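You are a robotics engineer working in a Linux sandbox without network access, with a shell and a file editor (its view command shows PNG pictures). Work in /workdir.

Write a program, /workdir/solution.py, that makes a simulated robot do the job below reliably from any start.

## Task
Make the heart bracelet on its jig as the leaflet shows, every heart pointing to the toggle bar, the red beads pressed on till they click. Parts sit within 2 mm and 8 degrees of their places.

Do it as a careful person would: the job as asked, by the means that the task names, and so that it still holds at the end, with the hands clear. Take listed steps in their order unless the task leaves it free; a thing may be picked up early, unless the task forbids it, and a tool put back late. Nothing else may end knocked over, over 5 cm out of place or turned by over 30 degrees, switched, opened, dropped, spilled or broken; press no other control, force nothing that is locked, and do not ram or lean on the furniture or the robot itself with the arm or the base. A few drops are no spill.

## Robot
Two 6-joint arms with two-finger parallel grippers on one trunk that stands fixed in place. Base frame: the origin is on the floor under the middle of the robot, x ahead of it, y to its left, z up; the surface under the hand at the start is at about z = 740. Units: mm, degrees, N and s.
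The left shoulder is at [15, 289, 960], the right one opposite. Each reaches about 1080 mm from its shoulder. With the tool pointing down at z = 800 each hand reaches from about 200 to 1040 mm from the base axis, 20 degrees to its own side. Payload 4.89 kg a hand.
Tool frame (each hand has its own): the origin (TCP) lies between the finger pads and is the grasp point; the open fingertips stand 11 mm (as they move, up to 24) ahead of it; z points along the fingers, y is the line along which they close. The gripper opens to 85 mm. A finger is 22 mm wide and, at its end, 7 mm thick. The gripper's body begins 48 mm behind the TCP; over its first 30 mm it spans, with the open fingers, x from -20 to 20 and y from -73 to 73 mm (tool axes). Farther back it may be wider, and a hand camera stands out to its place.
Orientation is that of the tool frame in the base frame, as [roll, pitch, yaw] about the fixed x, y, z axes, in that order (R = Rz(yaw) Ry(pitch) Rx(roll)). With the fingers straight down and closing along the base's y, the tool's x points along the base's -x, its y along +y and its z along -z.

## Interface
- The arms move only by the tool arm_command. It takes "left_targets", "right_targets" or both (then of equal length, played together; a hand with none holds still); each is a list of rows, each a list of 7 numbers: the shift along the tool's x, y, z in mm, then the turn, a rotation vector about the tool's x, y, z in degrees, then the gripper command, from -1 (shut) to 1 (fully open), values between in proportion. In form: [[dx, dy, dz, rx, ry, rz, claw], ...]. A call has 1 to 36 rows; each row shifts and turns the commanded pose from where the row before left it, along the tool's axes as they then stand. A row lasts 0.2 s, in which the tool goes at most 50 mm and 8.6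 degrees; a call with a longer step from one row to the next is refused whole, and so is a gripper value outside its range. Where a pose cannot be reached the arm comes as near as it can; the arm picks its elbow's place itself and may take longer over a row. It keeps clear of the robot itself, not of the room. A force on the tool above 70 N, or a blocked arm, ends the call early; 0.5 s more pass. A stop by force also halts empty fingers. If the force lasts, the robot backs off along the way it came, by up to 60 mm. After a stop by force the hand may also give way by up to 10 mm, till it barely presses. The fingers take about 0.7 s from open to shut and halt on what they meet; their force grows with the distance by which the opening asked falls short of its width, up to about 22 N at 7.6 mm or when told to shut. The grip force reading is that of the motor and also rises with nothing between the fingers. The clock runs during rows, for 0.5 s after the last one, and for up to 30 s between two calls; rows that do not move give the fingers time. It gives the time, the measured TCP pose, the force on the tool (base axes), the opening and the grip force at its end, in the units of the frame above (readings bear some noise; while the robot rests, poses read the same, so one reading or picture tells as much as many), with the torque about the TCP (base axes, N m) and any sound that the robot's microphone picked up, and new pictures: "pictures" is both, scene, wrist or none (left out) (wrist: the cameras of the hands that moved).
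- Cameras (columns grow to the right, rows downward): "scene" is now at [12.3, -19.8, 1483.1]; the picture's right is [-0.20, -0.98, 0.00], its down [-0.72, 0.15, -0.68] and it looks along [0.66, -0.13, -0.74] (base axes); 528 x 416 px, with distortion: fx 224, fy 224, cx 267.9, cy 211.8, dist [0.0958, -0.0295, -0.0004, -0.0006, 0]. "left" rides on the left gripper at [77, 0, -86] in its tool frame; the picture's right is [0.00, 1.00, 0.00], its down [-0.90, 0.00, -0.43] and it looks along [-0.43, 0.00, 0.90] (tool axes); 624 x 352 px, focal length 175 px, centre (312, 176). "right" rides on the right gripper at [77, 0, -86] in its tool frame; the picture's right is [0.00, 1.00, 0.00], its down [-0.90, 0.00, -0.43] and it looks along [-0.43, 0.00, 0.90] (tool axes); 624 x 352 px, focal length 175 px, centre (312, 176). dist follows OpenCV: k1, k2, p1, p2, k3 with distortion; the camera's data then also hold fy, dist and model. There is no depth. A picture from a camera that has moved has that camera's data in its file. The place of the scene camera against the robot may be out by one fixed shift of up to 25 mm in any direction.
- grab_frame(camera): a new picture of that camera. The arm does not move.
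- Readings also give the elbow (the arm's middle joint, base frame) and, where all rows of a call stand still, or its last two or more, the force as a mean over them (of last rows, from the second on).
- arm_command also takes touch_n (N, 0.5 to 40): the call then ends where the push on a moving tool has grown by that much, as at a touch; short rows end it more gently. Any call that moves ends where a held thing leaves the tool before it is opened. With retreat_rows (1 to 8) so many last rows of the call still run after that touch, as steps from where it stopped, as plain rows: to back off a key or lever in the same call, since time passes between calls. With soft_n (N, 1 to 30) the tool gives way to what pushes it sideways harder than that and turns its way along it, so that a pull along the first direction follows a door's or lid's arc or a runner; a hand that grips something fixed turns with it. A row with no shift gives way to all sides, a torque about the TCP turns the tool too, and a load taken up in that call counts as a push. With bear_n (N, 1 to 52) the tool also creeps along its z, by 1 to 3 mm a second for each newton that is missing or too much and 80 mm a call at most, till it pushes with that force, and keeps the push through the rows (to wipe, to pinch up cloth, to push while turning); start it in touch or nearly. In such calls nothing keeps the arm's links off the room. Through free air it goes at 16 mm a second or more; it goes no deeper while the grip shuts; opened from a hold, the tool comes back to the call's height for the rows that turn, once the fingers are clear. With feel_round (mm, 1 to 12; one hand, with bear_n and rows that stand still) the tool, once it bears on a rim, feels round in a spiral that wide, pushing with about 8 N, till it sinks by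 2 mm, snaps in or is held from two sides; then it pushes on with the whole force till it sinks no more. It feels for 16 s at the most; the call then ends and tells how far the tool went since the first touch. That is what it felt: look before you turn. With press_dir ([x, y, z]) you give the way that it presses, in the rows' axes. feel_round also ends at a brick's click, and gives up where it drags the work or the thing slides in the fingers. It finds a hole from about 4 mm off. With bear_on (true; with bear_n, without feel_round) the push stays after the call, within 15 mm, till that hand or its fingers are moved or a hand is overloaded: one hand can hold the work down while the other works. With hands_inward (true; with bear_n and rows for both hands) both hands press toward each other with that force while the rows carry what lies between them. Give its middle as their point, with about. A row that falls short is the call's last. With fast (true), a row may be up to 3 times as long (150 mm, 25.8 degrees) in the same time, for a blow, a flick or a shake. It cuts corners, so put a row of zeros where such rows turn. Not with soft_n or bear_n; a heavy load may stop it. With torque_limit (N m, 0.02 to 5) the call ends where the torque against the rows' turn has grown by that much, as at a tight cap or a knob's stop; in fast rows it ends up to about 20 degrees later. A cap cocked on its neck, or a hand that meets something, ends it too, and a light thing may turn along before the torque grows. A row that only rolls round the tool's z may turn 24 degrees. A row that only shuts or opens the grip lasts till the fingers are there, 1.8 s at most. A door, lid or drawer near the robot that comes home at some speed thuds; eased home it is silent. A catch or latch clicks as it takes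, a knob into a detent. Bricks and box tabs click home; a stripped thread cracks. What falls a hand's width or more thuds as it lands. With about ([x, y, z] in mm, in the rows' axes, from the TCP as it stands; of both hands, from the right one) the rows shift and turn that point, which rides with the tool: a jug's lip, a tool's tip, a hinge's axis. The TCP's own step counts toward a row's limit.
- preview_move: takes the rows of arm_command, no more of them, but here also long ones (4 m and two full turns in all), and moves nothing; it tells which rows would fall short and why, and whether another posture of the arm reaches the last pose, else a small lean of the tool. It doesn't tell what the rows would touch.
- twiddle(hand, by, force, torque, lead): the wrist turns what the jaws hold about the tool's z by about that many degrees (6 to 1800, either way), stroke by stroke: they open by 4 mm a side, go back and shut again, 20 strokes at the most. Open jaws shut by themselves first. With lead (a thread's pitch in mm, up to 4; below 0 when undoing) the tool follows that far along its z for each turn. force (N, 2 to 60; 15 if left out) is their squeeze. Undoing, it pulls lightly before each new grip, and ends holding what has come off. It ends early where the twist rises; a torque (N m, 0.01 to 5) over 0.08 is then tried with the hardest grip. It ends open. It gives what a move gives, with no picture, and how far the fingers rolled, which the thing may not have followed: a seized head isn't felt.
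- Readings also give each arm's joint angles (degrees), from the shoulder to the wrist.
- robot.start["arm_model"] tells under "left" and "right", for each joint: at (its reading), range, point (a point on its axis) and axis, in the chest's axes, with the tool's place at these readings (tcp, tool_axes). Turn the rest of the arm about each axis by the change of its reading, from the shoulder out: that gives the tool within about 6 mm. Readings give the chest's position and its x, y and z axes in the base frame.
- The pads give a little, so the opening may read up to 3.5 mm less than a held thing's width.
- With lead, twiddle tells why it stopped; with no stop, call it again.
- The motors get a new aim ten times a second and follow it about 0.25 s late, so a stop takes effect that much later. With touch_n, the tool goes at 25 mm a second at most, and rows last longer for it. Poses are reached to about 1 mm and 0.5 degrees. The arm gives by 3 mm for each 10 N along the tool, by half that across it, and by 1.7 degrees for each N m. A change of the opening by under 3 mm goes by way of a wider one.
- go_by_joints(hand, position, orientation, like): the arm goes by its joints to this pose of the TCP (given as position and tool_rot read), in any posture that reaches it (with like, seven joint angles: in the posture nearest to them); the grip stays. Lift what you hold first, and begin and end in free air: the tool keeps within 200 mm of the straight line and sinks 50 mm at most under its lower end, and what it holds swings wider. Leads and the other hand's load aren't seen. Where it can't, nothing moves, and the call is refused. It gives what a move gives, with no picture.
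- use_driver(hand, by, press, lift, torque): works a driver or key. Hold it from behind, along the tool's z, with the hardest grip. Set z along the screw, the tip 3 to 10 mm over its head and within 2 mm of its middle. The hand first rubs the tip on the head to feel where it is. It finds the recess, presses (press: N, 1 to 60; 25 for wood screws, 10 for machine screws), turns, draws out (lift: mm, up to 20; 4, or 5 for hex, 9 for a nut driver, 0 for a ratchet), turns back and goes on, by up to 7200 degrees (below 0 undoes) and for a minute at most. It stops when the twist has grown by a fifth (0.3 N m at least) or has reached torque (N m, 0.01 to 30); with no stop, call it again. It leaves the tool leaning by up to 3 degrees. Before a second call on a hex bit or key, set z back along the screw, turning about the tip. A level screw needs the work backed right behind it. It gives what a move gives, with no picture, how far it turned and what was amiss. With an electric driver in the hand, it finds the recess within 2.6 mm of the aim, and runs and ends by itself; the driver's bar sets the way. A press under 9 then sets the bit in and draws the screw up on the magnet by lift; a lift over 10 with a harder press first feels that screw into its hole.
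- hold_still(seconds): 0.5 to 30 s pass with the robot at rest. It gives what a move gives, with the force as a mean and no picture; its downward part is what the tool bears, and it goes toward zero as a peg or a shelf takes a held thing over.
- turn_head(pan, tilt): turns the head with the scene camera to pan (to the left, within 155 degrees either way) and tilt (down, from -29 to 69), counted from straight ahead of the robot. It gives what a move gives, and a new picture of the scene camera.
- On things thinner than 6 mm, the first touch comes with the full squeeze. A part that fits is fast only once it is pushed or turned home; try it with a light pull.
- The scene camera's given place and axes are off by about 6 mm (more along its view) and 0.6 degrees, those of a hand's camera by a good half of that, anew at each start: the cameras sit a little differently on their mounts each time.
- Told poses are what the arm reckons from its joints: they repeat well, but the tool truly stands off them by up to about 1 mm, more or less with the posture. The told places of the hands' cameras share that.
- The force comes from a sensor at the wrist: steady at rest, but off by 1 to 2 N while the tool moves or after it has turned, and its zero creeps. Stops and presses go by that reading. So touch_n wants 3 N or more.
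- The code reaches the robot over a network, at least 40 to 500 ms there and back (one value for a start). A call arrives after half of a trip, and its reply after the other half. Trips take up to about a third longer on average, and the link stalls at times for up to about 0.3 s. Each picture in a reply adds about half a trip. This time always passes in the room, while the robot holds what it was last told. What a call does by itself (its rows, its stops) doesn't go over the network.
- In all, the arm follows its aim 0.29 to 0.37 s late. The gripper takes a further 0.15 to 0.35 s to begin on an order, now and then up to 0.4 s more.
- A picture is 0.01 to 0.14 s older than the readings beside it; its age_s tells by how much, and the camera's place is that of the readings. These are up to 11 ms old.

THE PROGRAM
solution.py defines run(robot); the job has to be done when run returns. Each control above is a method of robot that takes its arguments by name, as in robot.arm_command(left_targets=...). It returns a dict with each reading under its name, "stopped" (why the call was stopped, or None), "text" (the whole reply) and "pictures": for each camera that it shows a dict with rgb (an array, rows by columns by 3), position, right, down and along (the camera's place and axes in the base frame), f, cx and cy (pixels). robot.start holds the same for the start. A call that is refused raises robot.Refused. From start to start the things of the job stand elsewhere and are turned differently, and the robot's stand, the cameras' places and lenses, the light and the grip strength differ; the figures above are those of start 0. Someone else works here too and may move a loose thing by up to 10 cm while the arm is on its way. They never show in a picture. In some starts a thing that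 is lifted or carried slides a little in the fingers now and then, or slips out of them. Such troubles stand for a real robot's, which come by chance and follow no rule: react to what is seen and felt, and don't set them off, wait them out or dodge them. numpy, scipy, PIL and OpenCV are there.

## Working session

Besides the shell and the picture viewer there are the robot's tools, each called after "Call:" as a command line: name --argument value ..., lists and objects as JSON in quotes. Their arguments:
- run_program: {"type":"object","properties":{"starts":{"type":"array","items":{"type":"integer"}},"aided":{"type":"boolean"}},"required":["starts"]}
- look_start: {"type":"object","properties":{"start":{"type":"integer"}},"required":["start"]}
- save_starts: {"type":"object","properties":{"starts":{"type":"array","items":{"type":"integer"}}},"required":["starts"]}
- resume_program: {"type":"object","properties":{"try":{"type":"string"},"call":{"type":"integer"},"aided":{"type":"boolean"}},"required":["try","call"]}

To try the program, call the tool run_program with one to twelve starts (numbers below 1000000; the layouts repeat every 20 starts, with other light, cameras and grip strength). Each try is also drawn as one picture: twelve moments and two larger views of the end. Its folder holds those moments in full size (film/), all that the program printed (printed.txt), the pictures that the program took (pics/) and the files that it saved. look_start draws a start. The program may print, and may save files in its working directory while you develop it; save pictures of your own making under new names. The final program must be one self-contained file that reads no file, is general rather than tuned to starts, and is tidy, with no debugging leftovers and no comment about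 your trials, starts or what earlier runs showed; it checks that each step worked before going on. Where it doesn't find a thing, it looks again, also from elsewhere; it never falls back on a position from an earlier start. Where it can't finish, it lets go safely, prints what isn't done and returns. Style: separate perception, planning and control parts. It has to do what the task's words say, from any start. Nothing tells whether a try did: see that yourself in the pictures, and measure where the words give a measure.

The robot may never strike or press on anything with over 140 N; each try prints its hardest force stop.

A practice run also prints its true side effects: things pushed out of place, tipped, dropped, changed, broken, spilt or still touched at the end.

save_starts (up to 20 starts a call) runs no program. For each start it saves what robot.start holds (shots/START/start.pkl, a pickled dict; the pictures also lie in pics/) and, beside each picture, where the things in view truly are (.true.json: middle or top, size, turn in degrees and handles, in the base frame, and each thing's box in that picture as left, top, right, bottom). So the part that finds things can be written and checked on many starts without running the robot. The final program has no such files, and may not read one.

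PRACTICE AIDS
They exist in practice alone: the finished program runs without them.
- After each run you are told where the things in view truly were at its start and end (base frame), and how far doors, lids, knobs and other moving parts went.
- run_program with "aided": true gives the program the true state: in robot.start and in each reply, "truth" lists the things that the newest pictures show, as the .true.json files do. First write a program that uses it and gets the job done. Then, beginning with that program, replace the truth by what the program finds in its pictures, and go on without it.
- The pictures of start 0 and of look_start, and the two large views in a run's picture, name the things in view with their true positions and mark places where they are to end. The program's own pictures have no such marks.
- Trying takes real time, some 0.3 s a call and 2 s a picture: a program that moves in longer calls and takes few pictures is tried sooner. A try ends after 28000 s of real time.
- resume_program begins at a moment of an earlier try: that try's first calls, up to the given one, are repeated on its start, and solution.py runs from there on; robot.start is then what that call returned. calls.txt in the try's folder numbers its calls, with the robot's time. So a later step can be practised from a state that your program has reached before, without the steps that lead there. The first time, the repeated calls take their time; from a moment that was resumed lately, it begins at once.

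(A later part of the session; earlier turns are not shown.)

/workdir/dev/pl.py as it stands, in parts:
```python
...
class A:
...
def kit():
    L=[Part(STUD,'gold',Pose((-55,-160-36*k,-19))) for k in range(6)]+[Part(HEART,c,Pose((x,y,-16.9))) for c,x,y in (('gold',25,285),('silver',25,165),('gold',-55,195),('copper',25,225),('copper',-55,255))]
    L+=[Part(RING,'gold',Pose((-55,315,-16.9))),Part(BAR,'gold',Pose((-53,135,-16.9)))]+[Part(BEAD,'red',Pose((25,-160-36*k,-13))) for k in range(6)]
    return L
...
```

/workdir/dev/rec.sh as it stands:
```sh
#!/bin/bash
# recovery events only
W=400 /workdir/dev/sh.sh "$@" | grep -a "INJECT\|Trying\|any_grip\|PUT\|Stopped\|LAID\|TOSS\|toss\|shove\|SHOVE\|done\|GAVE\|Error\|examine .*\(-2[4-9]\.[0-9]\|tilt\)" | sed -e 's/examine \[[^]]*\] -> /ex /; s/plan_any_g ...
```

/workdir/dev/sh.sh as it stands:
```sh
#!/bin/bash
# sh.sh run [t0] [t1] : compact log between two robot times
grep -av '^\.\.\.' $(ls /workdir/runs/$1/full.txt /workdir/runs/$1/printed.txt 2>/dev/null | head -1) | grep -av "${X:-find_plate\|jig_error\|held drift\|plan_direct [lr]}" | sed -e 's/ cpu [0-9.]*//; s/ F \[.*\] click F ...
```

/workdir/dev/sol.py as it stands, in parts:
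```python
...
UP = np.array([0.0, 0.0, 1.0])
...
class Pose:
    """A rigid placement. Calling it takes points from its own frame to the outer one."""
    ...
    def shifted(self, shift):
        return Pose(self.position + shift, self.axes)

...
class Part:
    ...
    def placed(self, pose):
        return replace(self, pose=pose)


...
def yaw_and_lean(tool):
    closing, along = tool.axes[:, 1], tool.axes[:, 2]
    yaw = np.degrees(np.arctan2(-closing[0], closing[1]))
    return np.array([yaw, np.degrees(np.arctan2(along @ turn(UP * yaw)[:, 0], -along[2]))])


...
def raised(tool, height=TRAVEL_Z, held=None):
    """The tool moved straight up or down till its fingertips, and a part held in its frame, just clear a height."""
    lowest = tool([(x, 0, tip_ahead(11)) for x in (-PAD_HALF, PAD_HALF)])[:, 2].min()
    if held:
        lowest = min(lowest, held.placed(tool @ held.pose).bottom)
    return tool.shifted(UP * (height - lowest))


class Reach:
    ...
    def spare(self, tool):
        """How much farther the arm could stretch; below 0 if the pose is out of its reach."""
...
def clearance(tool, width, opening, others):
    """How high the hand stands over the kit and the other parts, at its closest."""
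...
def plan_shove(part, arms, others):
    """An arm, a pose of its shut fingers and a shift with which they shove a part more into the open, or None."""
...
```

```bash
cd /workdir; W=170 dev/rec.sh 036_start50 | sed 's/gold toggle //; s/ floor True//'
```

```text
t=108 l TOSSED silver heart (-56, 20) 50
t=115 l ex [silver heart -56.8,20.9,-28.9 yaw 50.7 s0.81] truth [-57. 21.1 -29.3] yaw -130.0
t=115 l any None
Trying again: the fingers met something beside the silver heart
t=140 l ex [silver heart -57.1,21.0,-28.9 yaw 50.3 s0.82] truth [-57. 21.1 -29.3] yaw -130.0
t=140 l any None
Trying again: the fingers met something beside the silver heart
t=166 l ex [silver heart -57.2,21.0,-28.9 yaw 50.6 s0.81] truth [-57. 21.1 -29.3] yaw -130.0
t=166 l any None
Trying again: the fingers met something beside the silver heart
t=192 l ex [silver heart -56.9,20.9,-28.9 yaw 50.6 s0.81] truth [-57. 21.1 -29.3] yaw -130.0
t=192 l any None
Trying again: the fingers met something beside the silver heart
t=217 l ex [silver heart -57.0,21.0,-28.9 yaw 50.7 s0.83] truth [-57. 21.1 -29.3] yaw -130.0
t=217 l any None
Trying again: the fingers met something beside the silver heart
t=242 l ex [silver heart -57.1,20.7,-28.9 yaw 50.8 s0.82] truth [-57. 21.1 -29.3] yaw -130.0
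t=242 l any None
Trying again: the fingers met something beside the silver heart
t=266 l ex [silver heart -57.0,20.9,-28.9 yaw 50.7 s0.81] truth [-57. 21.1 -29.3] yaw -130.0
t=266 l any None
Trying again: the fingers met something beside the silver heart
t=291 l ex [silver heart -57.1,20.9,-28.9 yaw 50.5 s0.83] truth [-57. 21.1 -29.3] yaw -130.0
t=291 l any None
Trying again: the fingers met something beside the silver heart
t=310 l GAVE UP
t=315 l ex [silver heart -56.9,21.0,-28.9 yaw 50.8 s0.82] truth [-57. 21.1 -29.3] yaw -130.0
t=440 l TOSSED ring (-52, -40) -26
t=446 l ex [ring -55.5,-47.8,-28.9 yaw -16.5 s0.88] truth [-55.1 -46.9 -29.3] yaw 164.0
t=446 l any left [-67.05 -44.35 -5.49] [-16. 46.] w18.0 o27.0 bite 2.0 ov -0.4
Trying again: the fingers missed the ring
t=474 l ex [ring -56.0,-47.5,-28.9 yaw -13.1 s0.87] truth [-55.1 -46.9 -29.3] yaw 167.0
t=474 l any left [-67.64 -44.74 -5.49] [-13. 46.] w18.0 o27.0 bite 2.0 ov -0.4
Trying again: the fingers missed the ring
t=501 l ex [ring -56.4,-47.0,-28.9 yaw -11.6 s0.87] truth [-56.1 -46.9 -29.3] yaw 169.0
t=501 l any right [-70.98 -41.97 -7.28] [158. -55.] w18.0 o27.0 bite 2.2 ov -0.2
t=546 r PUT DOWN [ring -94.7,-90.3,-25.7 yaw -79.9 tilt 15 s0.87] [ 90. -40.]
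t=553 r ex [ring -94.7,-89.8,-28.9 yaw -79.6 s0.88] truth [-94.6 -90.1 -29.1] yaw 100.0
t=553 r any right [-92.92 -99.47 -9.07] [-80. -62.] w18.0 o27.0 bite 2.3 ov 0.0
t=580 r PUT DOWN [ring -94.5,-90.4,-27.2 yaw -90.0 tilt 7 s0.88] [-90. -55.]
t=588 r ex [ring -94.6,-90.4,-28.9 yaw -90.5 s0.86] truth [-94.6 -90.1 -29.1] yaw 90.0
t=588 r any left [-92.03 -72.7 -9.07] [ 79. -62.] w18.0 o27.0 bite 2.3 ov -0.0
t=622 l PUT DOWN [ring -94.5,-45.1,-28.5 yaw -80.3 s0.86] [ 90. -62.]
t=630 l ex [ring -94.6,-45.3,-28.9 yaw -79.7 s0.88] truth [-94.1 -44.9 -29.3] yaw 100.0
t=630 l any right [-92.88 -54.95 -9.07] [-80. -62.] w18.0 o27.0 bite 2.3 ov 0.0
t=663 r PUT DOWN [ring -95.1,-44.9,-27.5 yaw -89.9 tilt 7 s0.88] [-90. -55.]
t=671 r ex [ring -95.3,-45.0,-28.9 yaw -90.0 s0.86] truth [-95.4 -45.1 -29.1] yaw 90.0
t=671 r any left [-95.29 -26.98 -9.07] [ 90. -62.] w18.0 o27.0 bite 2.3 ov 0.0
t=702 l PUT DOWN [ring -95.1,-45.0,-28.7 yaw -90.0 s0.86] [ 90. -62.]
t=710 l ex [ring -95.3,-45.4,-28.9 yaw -90.6 s0.88] truth [-95.1 -44.9 -29.3] yaw 89.0
t=710 l any left [-95.15 -27.37 -9.07] [ 89. -62.] w18.0 o27.0 bite 2.3 ov 0.0
Trying again: the fingers missed the ring
t=740 l GAVE UP
t=745 l ex [ring -66.6,-46.8,-28.9 yaw -114.2 s0.87] truth [-66.1 -46.9 -29.3] yaw 65.0
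t=896 l TOSSED bar (-95, 60) -60
t=903 l ex [bar -101.5,73.2,-28.9 yaw -67.2 s0.87] truth [-100.9 74.2 -29.3] yaw 113.0
t=903 l any left [-91.31 77.76 -7.43] [ 23. -55.] w23.9 o32.9 bite 2.2 ov -0.2
Trying again: the fingers met something on their way to the bar
t=927 l ex [bar -101.5,73.2,-28.9 yaw -67.1 s0.85] truth [-100.9 74.2 -29.3] yaw 113.0
t=927 l any left [-111.85 69.1 -7.43] [-157. -55.] w23.9 o32.9 bite 2.2 ov -0.2
t=957 l PUT DOWN [bar 25.3,164.5,-17.0 yaw -0.1 s0.85] [-90. -55.]
t=964 l done: grippable
t=968 l ex [silver heart -56.9,21.0,-28.9 yaw 50.4 s0.81] truth [-57. 21.1 -29.3] yaw -130.0
t=968 l toss Error TypeError('cannot unpack non-iterable NoneType object')
t=971 l ex [ring -66.3,-46.8,-28.9 yaw -115.9 s0.87] truth [-66.1 -46.9 -29.3] yaw 65.0
t=971 l toss Error TypeError('cannot unpack non-iterable NoneType object')
t=991 l TOSSED bar (-20, 195) 70
t=997 l ex [bar -22.9,190.8,-28.9 yaw 66.6 s0.84] truth [-22.7 191. -29.2] yaw -113.0
t=997 l any left [-30.09 193.67 -5.67] [-23. 46.] w23.9 o32.9 bite 2.0 ov -0.4
Trying again: the bar slipped out of the fingers
t=1031 l ex [bar 3.4,201.5,-28.9 yaw -98.4 s0.83] truth [ 3.4 203. -29.2] yaw 80.0 tilt 180
t=1031 l any None
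t=1051 l SHOVE [bar 3.4,201.5,-28.9 yaw -98.4 s0.83] [ 27.79 197.25 -6.46] [-14.77 2.6 0. ] [ 12.36 199.4 44.61] None
t=1056 l ex [bar -1.1,202.7,-28.9 yaw -113.0 s0.86] truth [ -0.6 204. -29.2] yaw 66.0 tilt 180
t=1059 l ex [bar 6.9,219.3,-22.8 yaw 63.2 tilt 35 s0.65] truth [ -0.6 204. -29.2] yaw 66.0 tilt 180
t=1059 l any None
Trying again: the left arm fell short by 14 mm
t=1090 l ex [bar -1.1,202.6,-28.9 yaw -113.0 s0.85] truth [ -0.6 204. -29.2] yaw 66.0 tilt 180
t=1093 l ex [bar 6.9,219.4,-22.9 yaw 64.2 tilt 34 s0.65] truth [ -0.6 204. -29.2] yaw 66.0 tilt 180
t=1093 l any None
t=1116 l SHOVE [bar -1.1,202.6,-28.9 yaw -113.0 s0.85] [-25.82 212.24 -6.46] [ 25.98 -15. 0. ] [ -6.84 202.34 44.71] None
t=1121 l ex [bar 7.2,199.9,-28.9 yaw -92.0 s0.84] truth [ 7.4 201. -29.2] yaw 86.0 tilt 180
t=1124 l ex [bar 8.8,218.7,-23.4 yaw 81.0 tilt 33 s0.61] truth [ 7.4 201. -29.2] yaw 86.0 tilt 180
t=1124 l any None
Trying again: the left arm fell short by 55 mm
t=1156 l ex [bar 7.9,199.9,-28.9 yaw -90.1 s0.85] truth [ 8.4 201. -29.2] yaw 88.0 tilt 180
t=1159 l ex [bead 39.2,214.1,-85.0 yaw 0.0 tilt 180 s0.14] truth [ 24.7 -160.1 -13.4] yaw -90.0
t=1162 l ex [bar 9.1,218.7,-23.5 yaw 84.3 tilt 34 s0.59] truth [ 8.4 201. -29.2] yaw 88.0 tilt 180
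t=1162 l any None
Trying again: the left arm fell short by 56 mm
t=1193 l ex [bar 7.8,200.0,-28.9 yaw -90.5 s0.84] truth [ 8.4 201. -29.2] yaw 88.0 tilt 180
t=1196 l ex [bar 9.1,218.6,-23.4 yaw 84.8 tilt 33 s0.59] truth [ 8.4 201. -29.2] yaw 88.0 tilt 180
t=1196 l any left [ 7.61 203.05 -4.97] [ 30. -40.] w26.9 o30.9 bite 1.7 ov -0.6
Trying again: the fingers missed the bar
t=1230 l ex [bar 8.2,205.3,-28.9 yaw -104.2 s0.73] truth [ 8.4 206. -29.2] yaw 74.0 tilt 180
t=1233 l ex [bar 10.6,221.0,-22.8 yaw 97.5 tilt 55 s0.49] truth [ 8.4 206. -29.2] yaw 74.0 tilt 180
t=1233 l any None
Trying again: the left arm fell short by 57 mm
t=1257 l GAVE UP
t=1263 l ex [bar 8.2,205.4,-28.9 yaw -103.9 s0.73] truth [ 8.4 206. -29.2] yaw 74.0 tilt 180
t=1270 l ex [bar 11.8,222.3,-22.9 yaw 76.2 tilt 47 s0.46] truth [ 8.4 206. -29.2] yaw 74.0 tilt 180
t=1330 r ex [silver heart -56.9,20.9,-28.9 yaw 50.6 s0.81] truth [-57.2 20.8 -29. ] yaw -130.0
t=1330 r toss Error TypeError('cannot unpack non-iterable NoneType object')
```

```bash
cd /workdir; W=200 dev/sh.sh 036_start50 112 141 | grep -v spot; echo; W=200 dev/sh.sh 036_start50 444 475 | grep -v spot; echo; W=260 dev/sh.sh 036_start50 1052 1085; grep -an "fell short" runs/036_start50/full.txt | head -2
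```

```text
t=115 l v4 examine [silver heart -57.1,20.9,-28.9 yaw 50.2 s0.80] -> [silver heart -56.8,20.9,-28.9 yaw 50.7 s0.81] truth [-57. 21.1 -29.3] yaw -130.0
t=115 l v4 plan_direct None
t=115 l v4 plan_any_grip None
t=129 l v4 lower to -9.3 left 9.06 stop=True xy [-48.03 -3.36 -0.2 ]
Trying again: the fingers met something beside the silver heart
t=140 l v9 examine [silver heart -57.0,20.9,-28.9 yaw 50.7 s0.80] -> [silver heart -57.1,21.0,-28.9 yaw 50.3 s0.82] truth [-57. 21.1 -29.3] yaw -130.0
t=140 l v9 plan_direct None
t=140 l v9 plan_any_grip None

t=446 l v70 examine [gold toggle ring -56.0,-47.8,-28.9 yaw -17.3 s0.86] -> [gold toggle ring -55.5,-47.8,-28.9 yaw -16.5 s0.88] truth [-55.1 -46.9 -29.3] yaw 164.0
t=446 l v70 plan_direct None
t=446 l v70 plan_any_grip left [-67.05 -44.35 -5.49] [-16. 46.] w18.0 o27.0 bite 2.0 ov -0.4 floor True
t=459 l v70 lower to -8.5 left 2.96 stop=True xy [-66.71 -44.42 -5.53]
Trying again: the fingers missed the gold toggle ring
t=474 l v75 examine [gold toggle ring -56.0,-47.5,-28.9 yaw -14.5 s0.88] -> [gold toggle ring -56.0,-47.5,-28.9 yaw -13.1 s0.87] truth [-55.1 -46.9 -29.3] yaw 167.0
t=474 l v75 plan_direct None
t=474 l v75 plan_any_grip left [-67.64 -44.74 -5.49] [-13. 46.] w18.0 o27.0 bite 2.0 ov -0.4 floor True

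t=1053 l v149 spot [ 3. 202.] [cop eart -55,255,-17 0.87] [gol eart -55,195,-17 0.87] [gol eart 25,284,-17 0.82] [cop eart 25,225,-17 0.80] [gol bar -1,203,-29 0.88] [gol bar 7,220,-17 0.59]
t=1056 l v151 examine [gold toggle bar -1.2,202.7,-28.9 yaw -112.7 s0.88] -> [gold toggle bar -1.1,202.7,-28.9 yaw -113.0 s0.86] truth [ -0.6 204. -29.2] yaw 66.0 tilt 180
t=1059 l v153 examine [gold toggle bar 6.8,219.6,-16.9 yaw 62.8 s0.59] -> [gold toggle bar 6.9,219.3,-22.8 yaw 63.2 tilt 35 s0.65] truth [ -0.6 204. -29.2] yaw 66.0 tilt 180
t=1059 l v153 plan_direct None
t=1059 l v153 plan_any_grip None
t=1078 l v153 lower to -9.5 left 4.48 stop=True xy [-25.82 211.6 -4.98]
Trying again: the left arm fell short by 14 mm
233:Trying again: the left arm fell short by 14 mm
249:Trying again: the left arm fell short by 55 mm
```

```bash
cd /workdir/dev; cat > p7.py <<'E'
from pl import *
J=(790,70); arms=[A('left',J),A('right',J)];L=kit()
for k,pos,yaw in ((7,(-56.8,20.9,-28.9),50.7),(12,(-1.1,202.7,-28.9),-113),(12,(7.2,199.9,-28.9),-92)):
    p=L[k].placed(Pose(pos,yaw=yaw)); o=[q for q in L if q is not L[k]]
    s=plan_shove(p,arms,o)
    if s: print(s[0].side,s[1].position,yaw_and_lean(s[1]),s[2],'clear',[round(clearance(s[1].shifted(UP*z),0,0,o+[p]),1) for z in (0,3,10)],'spare',[round(s[0].reach.spare(s[0].jig@t),1) for t in (s[1],raised(s[1]))])
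E
python3 p7.py
```

```text
left [-47.96  -3.4   -6.26] [-70.   0.] [-20.52  56.38   0.  ] clear [np.float64(0.0), np.float64(3.0), np.float64(10.0)] spare [np.float64(130.5), np.float64(124.3)]
left [ 15.56 188.72  -6.46] [-40.   0.] [-22.98  19.28   0.  ] clear [np.float64(-0.2), np.float64(2.8), np.float64(9.8)] spare [np.float64(135.8), np.float64(129.7)]
left [-17.46 199.9   -6.46] [-0.  0.] [60.  0.  0.] clear [np.float64(-0.2), np.float64(2.8), np.float64(9.8)] spare [np.float64(170.3), np.float64(163.8)]
```

```bash
cd /workdir; ls; wc -l src/*; cat dev/build.sh; cat src/p0_head.py src/p1_perception.py
```

```text
dev
pics
runs
shots
solution.py
src
start0
  185 src/p0_head.py
  516 src/p1_perception.py
  354 src/p2_planning.py
  573 src/p3_control.py
 1628 total
#!/bin/bash
# build.sh [tail]  -> solution.py ; also dev/sol.py for offline imports
cd /workdir; cat src/p*.py > dev/sol.py; cp dev/sol.py /tmp/solution_new.py
if [ -n "$1" ]; then for t in "$@"; do [ "$t" != final ] && cat dev/$t >> /tmp/solution_new.py; done; cp /tmp/solution_new.py solution.py; fi
"""Make the heart bracelet on its jig, as the leaflet shows.

The file has four parts: what is known of the kit, perception, planning and control.
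Lengths are in mm, angles in degrees, forces in N.
"""
import re
from collections import Counter, deque
from dataclasses import dataclass, field, replace
from functools import cache, cached_property, partial
from itertools import islice, product

import cv2
import numpy as np
from scipy.interpolate import CubicSpline
from scipy.ndimage import gaussian_filter1d, map_coordinates
from scipy.optimize import least_squares
from scipy.spatial.transform import Rotation

# ======================================================================================
# Geometry and the kit
# ======================================================================================

UP = np.array([0.0, 0.0, 1.0])
LEVEL = np.array([1.0, 1.0, 0.0])
TABLE_HEIGHT = 740.0


def turn(vector):
    """The rotation matrix of a rotation vector."""
    return Rotation.from_rotvec(np.asarray(vector, float), degrees=True).as_matrix()


def wrap(angle, period=360.0):
    return (angle + period / 2) % period - period / 2


def length(vector):
    return np.linalg.norm(vector, axis=-1)


def unit(vector):
    return vector / length(vector)[..., None]


class Pose:
    """A rigid placement. Calling it takes points from its own frame to the outer one."""

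    def __init__(self, position=(0, 0, 0), axes=None, yaw=0.0):
        self.position = np.array(position, float)
        self.axes = turn(UP * yaw) if axes is None else axes

    def __call__(self, points):
        return np.asarray(points, float) @ self.axes.T + self.position

    def __matmul__(self, other):
        return Pose(self(other.position), self.axes @ other.axes)

    def local(self, points):
        return (np.asarray(points, float) - self.position) @ self.axes

    def inverse(self):
        return Pose(self.local((0, 0, 0)), self.axes.T)

    def shifted(self, shift):
        return Pose(self.position + shift, self.axes)

    @property
    def yaw(self):
        return np.degrees(np.arctan2(self.axes[1, 0], self.axes[0, 0]))

    @property
    def tilt(self):
        return np.degrees(np.arccos(np.clip(self.axes[2, 2], -1, 1)))


def strand(points, radius, z=0.0):
    """Balls (x, y, z, radius) strung along a smooth curve through points of a level plane."""
    points = np.asarray(points, float)
    way = np.r_[0, np.cumsum(length(np.diff(points, axis=0)))]
    xy = CubicSpline(way, points)(np.linspace(0, way[-1], int(way[-1] / 0.9) + 2))
    return np.c_[xy, np.full(len(xy), z), np.full(len(xy), radius)]


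def hoop(x, span, radius, z=0.0):
    """Balls on a level circle of radius `span` round (x, 0)."""
    angles = np.linspace(0, 2 * np.pi, 2 * int(np.pi * span / 0.9) + 2, endpoint=False)
    return np.array([(x + span * np.cos(a), span * np.sin(a), z, radius) for a in angles])


@dataclass(frozen=True, eq=False)
class Shape:
    """A kind of part, as a union of balls."""
    name: str
    balls: np.ndarray
    rest: float                 # height of its origin over the surface that it rests on
    eyelets: tuple = ()         # x of each eyelet; parts without any are round about their z

    @property
    def is_link(self):
        return bool(self.eyelets)

    @property
    def extent(self):
        return (length(self.balls[:, :3]) + self.balls[:, 3]).max()


WIRE = 1.1
HALF_HEART = np.array([(-12.6, 0.2), (-8.7, 4.5), (-4.7, 8.3), (-0.3, 11.5), (3.3, 13.0), (6.5, 13.4),
                       (9.8, 12.6), (12.3, 10.2), (13.3, 7.0), (12.5, 3.8), (10.3, 1.7), (7.3, 1.2),
                       (4.3, 1.3), (2.0, 2.6), (1.1, 5.0), (2.1, 7.5), (4.6, 8.5), (6.7, 7.7), (7.2, 5.7)])
HEART = Shape("heart", np.vstack([strand(HALF_HEART, WIRE), strand(HALF_HEART * (1, -1), WIRE),
                                  hoop(16, 3.6, WIRE), hoop(-16, 3.6, WIRE)]), WIRE, (16.0, -16.0))
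RING = Shape("toggle ring", np.vstack([hoop(-4.1, 7.9, WIRE), hoop(9, 3.6, WIRE)]), WIRE, (9.0,))
BAR = Shape("toggle bar", np.vstack([hoop(7, 3.6, WIRE), strand([(3.4, 0), (-9, 0)], 1.3),
                                     strand([(-9.5, -10.9), (-9.5, 10.9)], WIRE),
                                     strand([(-11.1, -10.9), (-11.1, 10.9)], WIRE)]), WIRE, (7.0,))
STUD = Shape("stud", np.vstack([hoop(0, 4, 1), hoop(0, 2.3, 1),
                                [(0, 0, z, 2) for z in np.arange(1.0, 9.1)], [(0, 0, 10.8, 1.2)]]), 1.0)
BEAD = Shape("bead", hoop(0, 1, 5), 5.0)
BEAD_OUTLINE = np.vstack([BEAD.balls, hoop(0, 4.2, 1.5, -3.5), hoop(0, 2.6, 3, 2)])     # squarer round its hole
FALLEN_STUD = Pose((-2, 0, 5), turn((0, 108, 0)))       # on its rim and its tip, from the ground under its middle

# The jig's frame has its origin on top of the rail between the middle pockets;
# its y runs along the rail to the end where the toggle ring goes.
POCKETS = (80.0, 48.0, 16.0, -16.0, -48.0, -80.0)
POCKET_DEPTH, POCKET_RADIUS = 2.0, 5.0
PLATE_HALF = np.array([35.0, 115.0])
TABLE_Z, BOARD_Z, HOLDER_Z, PLATE_Z = -39.0, -30.0, -18.0, -16.0
BOARD_MIDDLE, BOARD_HALF = np.array([10.0, 0.0]), np.array([150.0, 390.0])
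HEART_STANDS = ((-55, 195), (-55, 255), (25, 165), (25, 225), (25, 285))
STUD_RAIL_GAPS = ((-55, -178), (-55, -250))
BLOCKS = np.array(                               # middle x, y, half size x, y, top
    [(*BOARD_MIDDLE, *BOARD_HALF, BOARD_Z), (0, 0, *PLATE_HALF, PLATE_Z), (0, 0, 8, 103, 0),
     (0, 95, 7, 8, 2), (0, -95, 7, 8, 2), (280, 0, 97, 210, 230),               # end steps, leaflet
     (-55, -250, 8, 105, HOLDER_Z), (25, -250, 8, 105, HOLDER_Z),               # rails of studs and beads
     (-55, 135, 15, 5, HOLDER_Z), (-55, 315, 14, 5, HOLDER_Z)]                  # stands of the links
    + [(x, y, 22, 5.5, HOLDER_Z) for x, y in HEART_STANDS])


def ground(points, margin=0.0):
    """The height of the bare kit under points of the jig's frame; `margin` widens every block."""
    points = np.asarray(points, float)[..., None, :2]
    inside = (np.abs(points - BLOCKS[:, :2]) <= BLOCKS[:, 2:4] + margin).all(-1)
    return np.where(inside, BLOCKS[:, 4], TABLE_Z).max(-1)


@dataclass(eq=False)
class Part:
    shape: Shape
    colour: str
    pose: Pose
    score: float = 1.0

    @property
    def name(self):
        return f"{self.colour} {self.shape.name}"

    @property
    def balls(self):
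        return np.c_[self.pose(self.shape.balls[:, :3]), self.shape.balls[:, 3]]

    @property
    def bottom(self):
        balls = self.balls
        return (balls[:, 2] - balls[:, 3]).min()

    @property
    def tilt(self):
        """Links are the same on both faces."""
        return abs(wrap(self.pose.tilt, 180)) if self.shape.is_link else self.pose.tilt

    def placed(self, pose):
        return replace(self, pose=pose)


# The leaflet's steps, with each part's place in the jig's frame. A heart's point is at its -x.
LEAFLET = (
    [Part(STUD, "gold", Pose((0, y, STUD.rest - POCKET_DEPTH))) for y in POCKETS]
    + [Part(HEART, colour, Pose((0, y, WIRE), yaw=90)) for colour, y in (("gold", 64), ("silver", 0), ("gold", -64))]
    + [Part(HEART, "copper", Pose((0, y, 3 * WIRE), yaw=90)) for y in (32, -32)]
    + [Part(RING, "gold", Pose((0, POCKETS[0] + RING.eyelets[0], 3 * WIRE), yaw=-90)),
       Part(BAR, "gold", Pose((0, POCKETS[-1] - BAR.eyelets[0], 3 * WIRE), yaw=90))]
    + [Part(BEAD, "red", Pose((0, y, 4 * WIRE + BEAD.rest))) for y in POCKETS])


# ======================================================================================
# Perception
# ======================================================================================

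# Colours as (log red/green, log blue/green), grey being (0, 0).
BOARD_TINT = np.array([-0.13, 0.20])
CLEAR_ROWS = 182            # the gripper never shows above this row of a hand camera's picture
POCKET_SEEN_AT = -1.6       # the height at which a pocket's light floor seems to lie
LEAST_SCORE = {HEART: 0.45, BAR: 0.5, RING: 0.55, BEAD: 0.65, STUD: 0.75}       # of a part in a close look
SEEN_IN_HAND, SEEN_OVER_JIG = 0.4, 0.25     # and of a held one, over bare board and over the other parts
SURE = 0.73                 # a part that scores less in a search may be a piece of another one
ROLLING_WAY = 130.0         # how far beyond the board a bead is looked for
SHINE = 0.5                 # metal shows by its lit upper side, so it seems this much higher than it is
CIRCLE = np.array([turn(UP * angle)[:, 0] for angle in np.linspace(0, 360, 32, endpoint=False)])


def told_pose(picture):
    axes = np.stack([picture[name] for name in ("right", "down", "along")], 1)
    return Pose(picture["position"], Rotation.from_matrix(axes).as_matrix())


def ridges(image):
    """How far thin things stand above their surroundings."""
    return cv2.morphologyEx(image, cv2.MORPH_TOPHAT, cv2.getStructuringElement(cv2.MORPH_ELLIPSE, (9, 9)))


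class View:
    """A picture with its camera's pose and the colour maps that the finders work on."""

    def __init__(self, picture, pose):
        self.picture, self.pose = picture, pose
        self.focal = np.array([picture["f"], picture.get("fy", picture["f"])], float)
        self.centre = np.array([picture["cx"], picture["cy"]]) - 0.5
        self.radial = picture.get("dist", (0, 0))[:2]
        self.rgb = picture["rgb"]

    def project(self, points):
        seen = self.pose.local(points)
        flat = seen[..., :2] / np.maximum(seen[..., 2:], 1.0)
        square = np.minimum((flat ** 2).sum(-1, keepdims=True), 3.0)
        return self.centre + self.focal * flat * (1 + self.radial[0] * square + self.radial[1] * square ** 2)

    def rays(self, pixels):
        flat = (pixels - self.centre) / self.focal
        return unit(np.c_[flat, np.ones(len(flat))] @ self.pose.axes.T)

    def shows(self, points, rows=CLEAR_ROWS):
        pixels = self.project(points)
        return ((pixels > 1) & (pixels < (self.rgb.shape[1] - 2, rows))).all(-1)

    def sample(self, image, points):
        pixels = self.project(points)
        return map_coordinates(image, [pixels[..., 1], pixels[..., 0]], order=3, mode="nearest")

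    def from_above(self, image, frame, half, step):
        """The image laid out on the xy plane of `frame` (rows along x), and the points that it shows."""
        x, y = (np.arange(-round(h / step), round(h / step) + 1) * step for h in half)
        points = frame(np.stack([*np.meshgrid(x, y, indexing="ij"), np.zeros((len(x), len(y)))], -1))
        pixels = self.project(points).astype(np.float32)
        return cv2.remap(image, pixels[..., 0], pixels[..., 1], cv2.INTER_LINEAR), points

    @cached_property
    def logs(self):
        return np.log(self.rgb.astype(np.float32) + 8)

    @cached_property
    def cast(self):
        """The colour cast of the picture, judged by the blue of the board."""
        tints = cv2.blur(self.logs[..., ::2] - self.logs[..., 1:2], (7, 7))[:CLEAR_ROWS:3, ::3].reshape(-1, 2)
        low, high = np.percentile(tints[:, 1], (72, 92))
        return np.median(tints[(tints[:, 1] >= low) & (tints[:, 1] <= high)], axis=0) - BOARD_TINT

    @cached_property
    def tint(self):
        return (self.logs[..., ::2] - self.logs[..., 1:2] - self.cast).astype(np.float32)

    @cached_property
    def blue(self):
        return np.clip((self.tint[..., 1] - self.tint[..., 0]) / 0.3, 0, 1)

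    @cached_property
    def red(self):
        return np.clip((self.tint[..., 0] - 0.3) / 0.6, 0, 1) * np.clip(self.tint[..., 1] / 0.15 + 2, 0, 1)

    @cached_property
    def warm(self):
        """Gold and copper."""
        return np.clip((self.tint[..., 0] - self.tint[..., 1] - 0.08) / 0.6, 0, 1) * (1 - self.red)

    @cached_property
    def wire(self):
        """Thin and bright, or warm."""
        return np.clip(np.clip(ridges(self.logs[..., 0]) - 0.1, 0, 1) + 0.6 * self.warm, 0, 1) * (1 - self.red)

    @cached_property
    def held_wire(self):
        """Silver mirrors the dark gripper that holds it, and then stands out from the board only by not being blue."""
        return np.clip(0.6 * self.wire + 0.6 * ridges(1 - self.blue), 0, 1)

    @cached_property
    def gold(self):
        """Warm, or so bright that the colour is washed out."""
        return np.maximum(self.warm, np.clip((self.rgb[..., 0].astype(np.float32) - 225) / 25, 0, 1) * (1 - self.red))

    def map_of(self, shape, held=False):
        if shape.is_link:
            return self.held_wire if held else self.wire
        return self.gold if shape is STUD else self.red


def match_turned(image, draw, angles):
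    """For each place in the image the best match of a centred pattern, and the angle of that match."""
    best, turned = np.full(image.shape, -1.0), np.zeros(image.shape)
    for angle in angles:
        pattern = draw(angle).astype(np.float32)
        pad = len(pattern) // 2
        match = cv2.matchTemplate(np.pad(image, pad), pattern, cv2.TM_CCOEFF_NORMED)
        turned[match > best] = angle
        best = np.maximum(best, match)
    return best, turned


def square_grid(reach, step, angle):
    """A square grid round the origin, in the axes of a thing that is turned by `angle`."""
    line = np.arange(-round(reach / step), round(reach / step) + 1) * step
    return np.stack(np.meshgrid(line, line, indexing="ij"), -1) @ turn(UP * angle)[:2, :2]


def find_rectangle(image, points, half, rim, step, angles):
    """The rectangle that stands out most from a rim round it: its pose and the contrast, up to 1."""
    best = (None, 0.0)
    for angle in angles:
        beyond = (np.abs(square_grid(length(half) + 1.5 * rim, step, angle)) - half).max(-1)
        inner, outer = beyond <= 0, (beyond > 0) & (beyond <= rim)
        kernel = (inner / inner.sum() - outer / outer.sum()).astype(np.float32)
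        contrast = cv2.filter2D(image, -1, kernel, borderType=cv2.BORDER_CONSTANT)
        if contrast.max() > best[1]:
            best = Pose(points[np.unravel_index(contrast.argmax(), contrast.shape)], yaw=angle), contrast.max()
    return best


def find_board(view):
    """The jig's rough pose from the blue board in the head camera's picture, or None."""
    blue = cv2.blur(view.logs[..., 2] - view.logs[..., 1], (3, 3))
    blue = np.clip((blue - np.median(blue) - 0.1) / 0.1, 0, 1)
    table = Pose((650, 0, TABLE_HEIGHT + BOARD_Z - TABLE_Z))
    image, points = view.from_above(blue, table, (550, 1000), 10)
    board, contrast = find_rectangle(image, points, BOARD_HALF, 50, 10, range(-90, 90, 5))
    return board @ Pose((*-BOARD_MIDDLE, -BOARD_Z)) if contrast > 0.3 else None
< truncated lines 352-431 >
... pockets = np.array([(0, y, POCKET_SEEN_AT) for y in POCKETS])
    spread = np.array([4, 4, 4, 0.35, 0.35, 0.35, 30, 30, 0.1, 10])

    def unpack(state):
        error = Pose(state[:3], turn(state[3:6]))
        jig = rough @ Pose((*state[6:8], 0), turn((state[8], 0, state[9])))
        return error, jig, [View(view.picture, view.pose @ error) for view in views]

    def misses(state):
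        _, jig, corrected = unpack(state)
        seen = [view.project(jig(pockets)) for view in corrected]
        return np.array([seen[shot][pocket] - pixel for (shot, pocket), pixel in found.items()])

    state, found = np.zeros(10), {}
    for shot in range(len(views)):
        _, jig, corrected = unpack(state)
        for pocket, guess in enumerate(jig(pockets)):
            pixel = find_pocket(corrected[shot], guess, search=13)
            if pixel is not None:
                found[shot, pocket] = pixel
        if found:
            state = least_squares(lambda s: np.r_[misses(s).ravel() / 0.15, s / spread], state, loss="soft_l1").x
    if len(found) < 3 * len(views) or np.median(length(misses(state))) > 0.4:
        return None
    return unpack(state)[:2]


def lit(part):
    """The balls of a part where they seem to be."""
    return part.balls + (0, 0, 0 if part.shape is BEAD else SHINE, 0)


def silhouette(view, balls, margin):
    """The pixels in and round a shape's outline.

    For each: its ray, how far that passes from the shape, the nearest ball and the way from the ray to it.
    """
    middles = view.project(balls[:, :3])
    pad = 1.5 * (balls[:, 3].max() + margin) * view.focal[0] / view.pose.local(balls[0, :3])[2]
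    low = np.maximum(middles.min(0) - pad, 0).astype(int)
    high = np.minimum(middles.max(0) + pad, view.rgb.shape[1::-1]).astype(int)
    pixels = np.stack(np.meshgrid(np.arange(low[0], high[0]), np.arange(low[1], high[1])), -1).reshape(-1, 2)
    rays, centres = view.rays(pixels), balls[:, :3] - view.pose.position
    along = rays @ centres.T
    gaps = np.sqrt(np.maximum((centres ** 2).sum(1) - along ** 2, 1e-9)) - balls[:, 3]
    near = gaps.min(1, initial=np.inf) < margin
    pixels, rays, along, gaps = pixels[near], rays[near], along[near], gaps[near]
    nearest, each = gaps.argmin(1), np.arange(len(gaps))
    across = centres[nearest] - rays * along[each, nearest][:, None]
    return pixels, rays, gaps[each, nearest], balls[nearest, :3], across / (length(across)[:, None] + 1e-9)


FLAT = (10, 10, 0, 0, 0, 30)            # how freely a fit may shift along and turn about x, y, z
UPRIGHT = (10, 10, 10, 0, 0, 30)
FREE = (10, 10, 10, 15, 15, 30)


def fit_part(views, part, freedom, blurs=(1.2, 0.6, 0.0, 0.0), hidden=None):
    """Move a part till its outline lies best on the pictures. Its score tells how well, up to 1.

    `hidden(view, pixels, rays)` marks the pixels in which the fingers that hold it may be in the way.
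    """
    pose, freedom, score = part.pose, np.array(freedom, float), 0.0
    for blur in blurs:
        images = [view.map_of(part.shape, held=bool(hidden)) for view in views]
        images = [cv2.GaussianBlur(image, (0, 0), blur) for image in images] if blur else images
        for _ in range(3):
            slopes, errors, matches = [], [], []
            for view, image in zip(views, images):
                soft = 0.6 * np.hypot(0.8, blur) * length(pose.position - view.pose.position) / view.focal[0]
                pixels, rays, gaps, balls, ways = silhouette(view, lit(part.placed(pose)), 1.6 + 2 * soft)
                shown = ~hidden(view, pixels, rays) if hidden else pixels[:, 1] < CLEAR_ROWS
                if shown.sum() < 30:
                    continue
                pixels, gaps, balls, ways = pixels[shown], gaps[shown], balls[shown], ways[shown]
                cover, seen = 1 / (1 + np.exp(gaps / soft)), image[pixels[:, 1], pixels[:, 0]]
                gain, floor = np.polyfit(cover, seen, 1)
                matches.append((gain * cover.std() / (seen.std() + 0.02), len(seen)))
                if gain < 0.05:
                    continue
                error = (seen - floor) / gain - cover
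                trust = 1 / np.sqrt(1 + (error / 0.35) ** 2)
                motion = np.c_[ways, np.cross(balls - pose.position, ways) * np.radians(1)]
                slopes.append((-cover * (1 - cover) / soft * trust)[:, None] * motion * freedom)
                errors.append(error * trust)
            if not slopes:
                return replace(part, score=0.0)
            slopes, errors = np.vstack(slopes), np.concatenate(errors)
            step = freedom * np.linalg.solve(slopes.T @ slopes + 2 * np.eye(6), slopes.T @ errors)
            pose = Pose(pose.position + step[:3], turn(step[3:]) @ pose.axes)
            score = np.average([match for match, _ in matches], weights=[count for _, count in matches])
    return replace(part, pose=pose, score=score)


def metal_tint(view, part):
    """The tint of a link's wire, without its glints and freed from the ground that the blur mixes in."""
    pixels, _, gaps, _, _ = silhouette(view, lit(part), 2.5)
    rgb = view.rgb[pixels[:, 1], pixels[:, 0]].astype(float)
    wire = rgb[(gaps < -0.2) & (rgb[:, 0] < 250)]
    if len(wire) < 10:
        return np.zeros(2)
    own, around = np.median(wire[wire[:, 0] >= np.median(wire[:, 0])], axis=0), np.median(rgb[gaps > 1.2], axis=0)
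    logs = np.log(np.maximum(own + 0.25 * (own - around), 0) + 8)
    return logs[::2] - logs[1] - view.cast


def colour_of(views, part):
    if part.shape is not HEART:
        return "red" if part.shape is BEAD else "gold"
    redness, blueness = np.mean([metal_tint(view, part) for view in views], axis=0)
    return "silver" if redness - blueness < 0.19 else "copper" if redness > -0.7 * blueness else "gold"


def on_ground(view, point, shape):
    """Where a part that is seen in line with a point would rest on the kit."""
    eye = view.pose.position
    for level in (0.0, PLATE_Z, HOLDER_Z, BOARD_Z, TABLE_Z):
        spot = eye + (point - eye) * (level + shape.rest - eye[2]) / (point[2] - eye[2])
        if ground(spot) >= level:
            return spot


@cache
def pattern_of(shape, angle):
    grid = square_grid(shape.extent + 3, 1.0, angle)
    gaps = (length(grid[..., None, :] - shape.balls[:, :2]) - shape.balls[:, 3]).min(-1)
    return 1 / (1 + np.exp(gaps / 0.7))


def hunches(view, shape, middle, half):
    """Poses at which a picture looks somewhat like a shape, in a level window round a point."""
    image, points = view.from_above(view.map_of(shape), Pose(middle), half, 1.0)
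    beyond = (np.abs(points[..., :2] - BOARD_MIDDLE) - BOARD_HALF).max(-1)
    image = image * view.shows(points) * (beyond < (ROLLING_WAY if shape is BEAD else 5)) * (ground(points, 8) < 50)
    grain = 0.08 * (np.indices(image.shape).sum(0) % 2)                 # keeps blank ground from matching
    angles = range(0, 360, 8) if shape.is_link else [0]
    match, angle = match_turned((image + grain).astype(np.float32), partial(pattern_of, shape), angles)
    peaks = map(tuple, np.argwhere((match > 0.4) & (match == cv2.dilate(match, np.ones((9, 9))))))
    peaks = sorted(peaks, key=lambda peak: -match[peak])[:10 if shape.is_link else 25]
    return [Pose(on_ground(view, points[peak], shape), yaw=angle[peak]) for peak in peaks]


def explains(view, part, other):
    """Whether a part covers most of another in the picture, so that the other is but a piece of it."""
    if other.shape is BEAD and part.shape is not BEAD:
        return False
    if part.shape.is_link and other.shape.is_link and length(part.pose.position - other.pose.position) < 11:
        return True
    own, others = view.project(part.balls[:, :3]), view.project(other.balls[:, :3])
    return np.mean(length(others[:, None] - own).min(1) < (3.5 if other.shape.is_link else 6.0)) > 0.65


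def stances(part):
    """Other ways in which a part may rest at about the same place."""
    yaws = range(0, 360, 45)
    if part.shape is STUD:
        foot = Pose((*part.pose((0, 0, 2))[:2], part.bottom))
        poses = [foot @ Pose(UP * STUD.rest)] + [foot @ Pose(yaw=yaw) @ FALLEN_STUD for yaw in yaws]
    else:
        poses = [Pose(part.pose.position, turn(turn(UP * yaw)[:, 0] * 25) @ part.pose.axes) for yaw in yaws]
    return [part.placed(pose) for pose in poses]


def spot_parts(view, middle, half, seated):
    """The loose parts that one picture shows in a window round a point of the board."""
    def is_new(part):
        return not any(explains(view, other, part) for other in seated + found)

    def least_score(part):
        if (np.abs(part.pose.position - middle)[:2] > half).any():
            return SURE
        return 0.5 if part.shape is HEART else 0.57 if part.tilt < 1 else 0.68

    levels = [HOLDER_Z - 3] + [0.0] * bool((np.abs(middle[:2]) < np.add(half, PLATE_HALF)).all())
    found = []
    for shapes in ((HEART,), (BAR, RING), (BEAD,), (STUD,)):
        guesses = [Part(shape, "", pose) for shape, level in product(shapes, levels)
                   for pose in hunches(view, shape, (*middle[:2], level), half)]
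        fits = [fit_part([view], guess, FLAT, blurs=(1.2, 0.5)) for guess in guesses if is_new(guess)]
        fits += [fit_part([view], guess, FLAT, blurs=(1.2, 0.5)) for fit in fits
                 if fit.shape is STUD and 0.4 < fit.score < 0.8 for guess in stances(fit)[1:]]
        for part in sorted(fits, key=lambda fit: -fit.score):
            if part.score > least_score(part) and is_new(part):
                found.append(replace(part, colour=colour_of([view], part)))
    return found


def outline_misses(view, middle, stances):
    """For each of several ways to turn a bead, how far its outline would be from the one in the picture."""
    sight = unit(middle - view.pose.position)
    across = unit(np.cross(sight, (0, 1, 0)))
    spokes = CIRCLE @ np.array([across, np.cross(sight, across), sight])
    radii = np.arange(3, 9, 0.1)
    red, blue = (view.sample(view.rgb[..., channel].astype(float), middle + spokes[:, None] * radii[:, None])
                 for channel in (0, 2))
    redness = red - blue * (red[:, -10:].mean(1) / (blue[:, -10:].mean(1) + 1))[:, None]
    rim = steepest_fall(redness, radii, radii > 4.2)
    size_and_place, facing = CIRCLE + UP, CIRCLE @ CIRCLE.T
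    misses = []
    for axes in stances:
        support = (BEAD_OUTLINE[:, :3] @ axes.T @ spokes.T + BEAD_OUTLINE[:, 3:]).max(0)
        miss = rim - (support / np.maximum(facing, 0.3)).min(1)
        misses.append(np.abs(miss - size_and_place @ np.linalg.lstsq(size_and_place, miss, rcond=None)[0]).mean())
    return np.array(misses)


def bead_stance(views, bead):
    """A bead as it rests: upright, upside down with its dark hole showing, or on its side."""
    middle = bead.pose.position
    inner, outer = (np.mean([np.median(view.sample(view.rgb[..., 0].astype(float), middle + UP * 4.5 + CIRCLE * radius))
                             for view in views]) for radius in (0.8, 3.6))
    if inner < 0.7 * outer:
        return bead.placed(Pose(middle, turn((180, 0, 0))))
    stances = [np.eye(3)] + [turn(UP * yaw) @ turn((0, 90, 0)) for yaw in range(0, 360, 6)]
    misses = sum(outline_misses(view, middle, stances) for view in views)
    on_side = ground(middle) < 0 and misses[0] > 1.15 * misses.min()
    return bead.placed(Pose(middle + UP, stances[misses.argmin()])) if on_side else bead


def examine(views, guess):
    """A part's pose in space from pictures taken side by side; set level if it rests on a level."""
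    def refit(pose, freedom, **options):
        return fit_part(views, guess.placed(pose), freedom, **options)

    start = refit(guess.pose, UPRIGHT, blurs=(2.0, 1.2))
    free = refit(start.pose, FREE)
    if free.score < (0.7 if guess.shape.is_link else 0.85):
        tries = [refit(stance.pose, FREE, blurs=(1.2, 0.6)) for stance in stances(start)]
        other = refit(max(tries, key=lambda fit: fit.score).pose, FREE, blurs=(0.6, 0.0))
        free = other if other.score > free.score + 0.02 else free
    if free.pose.tilt > (6 if guess.shape is HEART else 11) and guess.shape is not BEAD:
        return free
    level = refit(Pose(free.pose.position, yaw=free.pose.yaw), UPRIGHT, blurs=(0.0,))
    x, y, z = level.pose.position
    floors = [ground((x, y)), ground((x, y), margin=guess.shape.extent / 2)]
    if guess.shape is STUD and floors[0] in (0, HOLDER_Z):
        floors.append(floors[0] - POCKET_DEPTH)
    elif guess.shape is not STUD and floors[0] >= 0:
        floors += [0, 2 * WIRE, 4 * WIRE]
    rest = min(np.add(floors, guess.shape.rest), key=lambda height: abs(height - z))
    if abs(rest - z) < 2.2:
        level = refit(Pose((x, y, rest), level.pose.axes), FLAT, blurs=(0.0,))
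    return bead_stance(views, level) if guess.shape is BEAD and level.score else level


def fit_held(view, part, tool, opening):
    """The pose of a level part between the fingers, at the height at which it is believed to be."""
    def behind_fingers(view, pixels, rays):
        reach = (part.pose.position[2] - view.pose.position[2]) / rays[:, 2:]
        return np.abs(tool.local(view.pose.position + rays * reach)[:, 1]) > opening / 2 - 0.3

    fit = fit_part([view], part, FLAT, hidden=behind_fingers)
    slides = [tool.axes[:, 0] * LEVEL * way for way in (-8, -4, 4, 8) if fit.score < SEEN_IN_HAND]
    fits = [fit_part([view], part.placed(part.pose.shifted(slide)), FLAT, hidden=behind_fingers) for slide in slides]
    return max([fit, *fits], key=lambda fit: fit.score)


def jig_error(view, seated):
    """Where the jig is in its own supposed frame, from its empty pockets and the seated parts, or None."""
    pairs = []
    for part in uncovered(seated):
        if view.shows(part.pose.position):
            fit = fit_part([view], part, FLAT)
            pairs += [(part.pose.position, fit.pose.position)] * bool(fit.score > 0.55)
    for y in POCKETS[sum(part.shape is STUD for part in seated):]:
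        pocket = np.array([0, y, POCKET_SEEN_AT])
        pixel = find_pocket(view, pocket, search=4)
        if pixel is not None:
            ray = view.rays(pixel[None])[0]
            pairs.append((pocket, view.pose.position + ray * (pocket[2] - view.pose.position[2]) / ray[2]))
    if len(pairs) < 3:
        return None
    supposed, seen = np.array(pairs).transpose(1, 0, 2)

    def misses(state):
        return (Pose((*state[:2], 0), yaw=state[2])(supposed) - seen)[:, :2].ravel()

    state = least_squares(misses, np.zeros(3), loss="cauchy", f_scale=0.4).x
    return Pose((*state[:2], 0), yaw=state[2]) if np.median(np.abs(misses(state))) < 0.5 else None


def uncovered(seated):
    """The seated parts without the studs that have something on them."""
    covers = [part.pose((x, 0, 0)) for part in seated for x in part.shape.eyelets]
    return [part for part in seated if part.shape is not STUD
            or all(length((cover - part.pose.position)[:2]) > 5 for cover in covers)]
```

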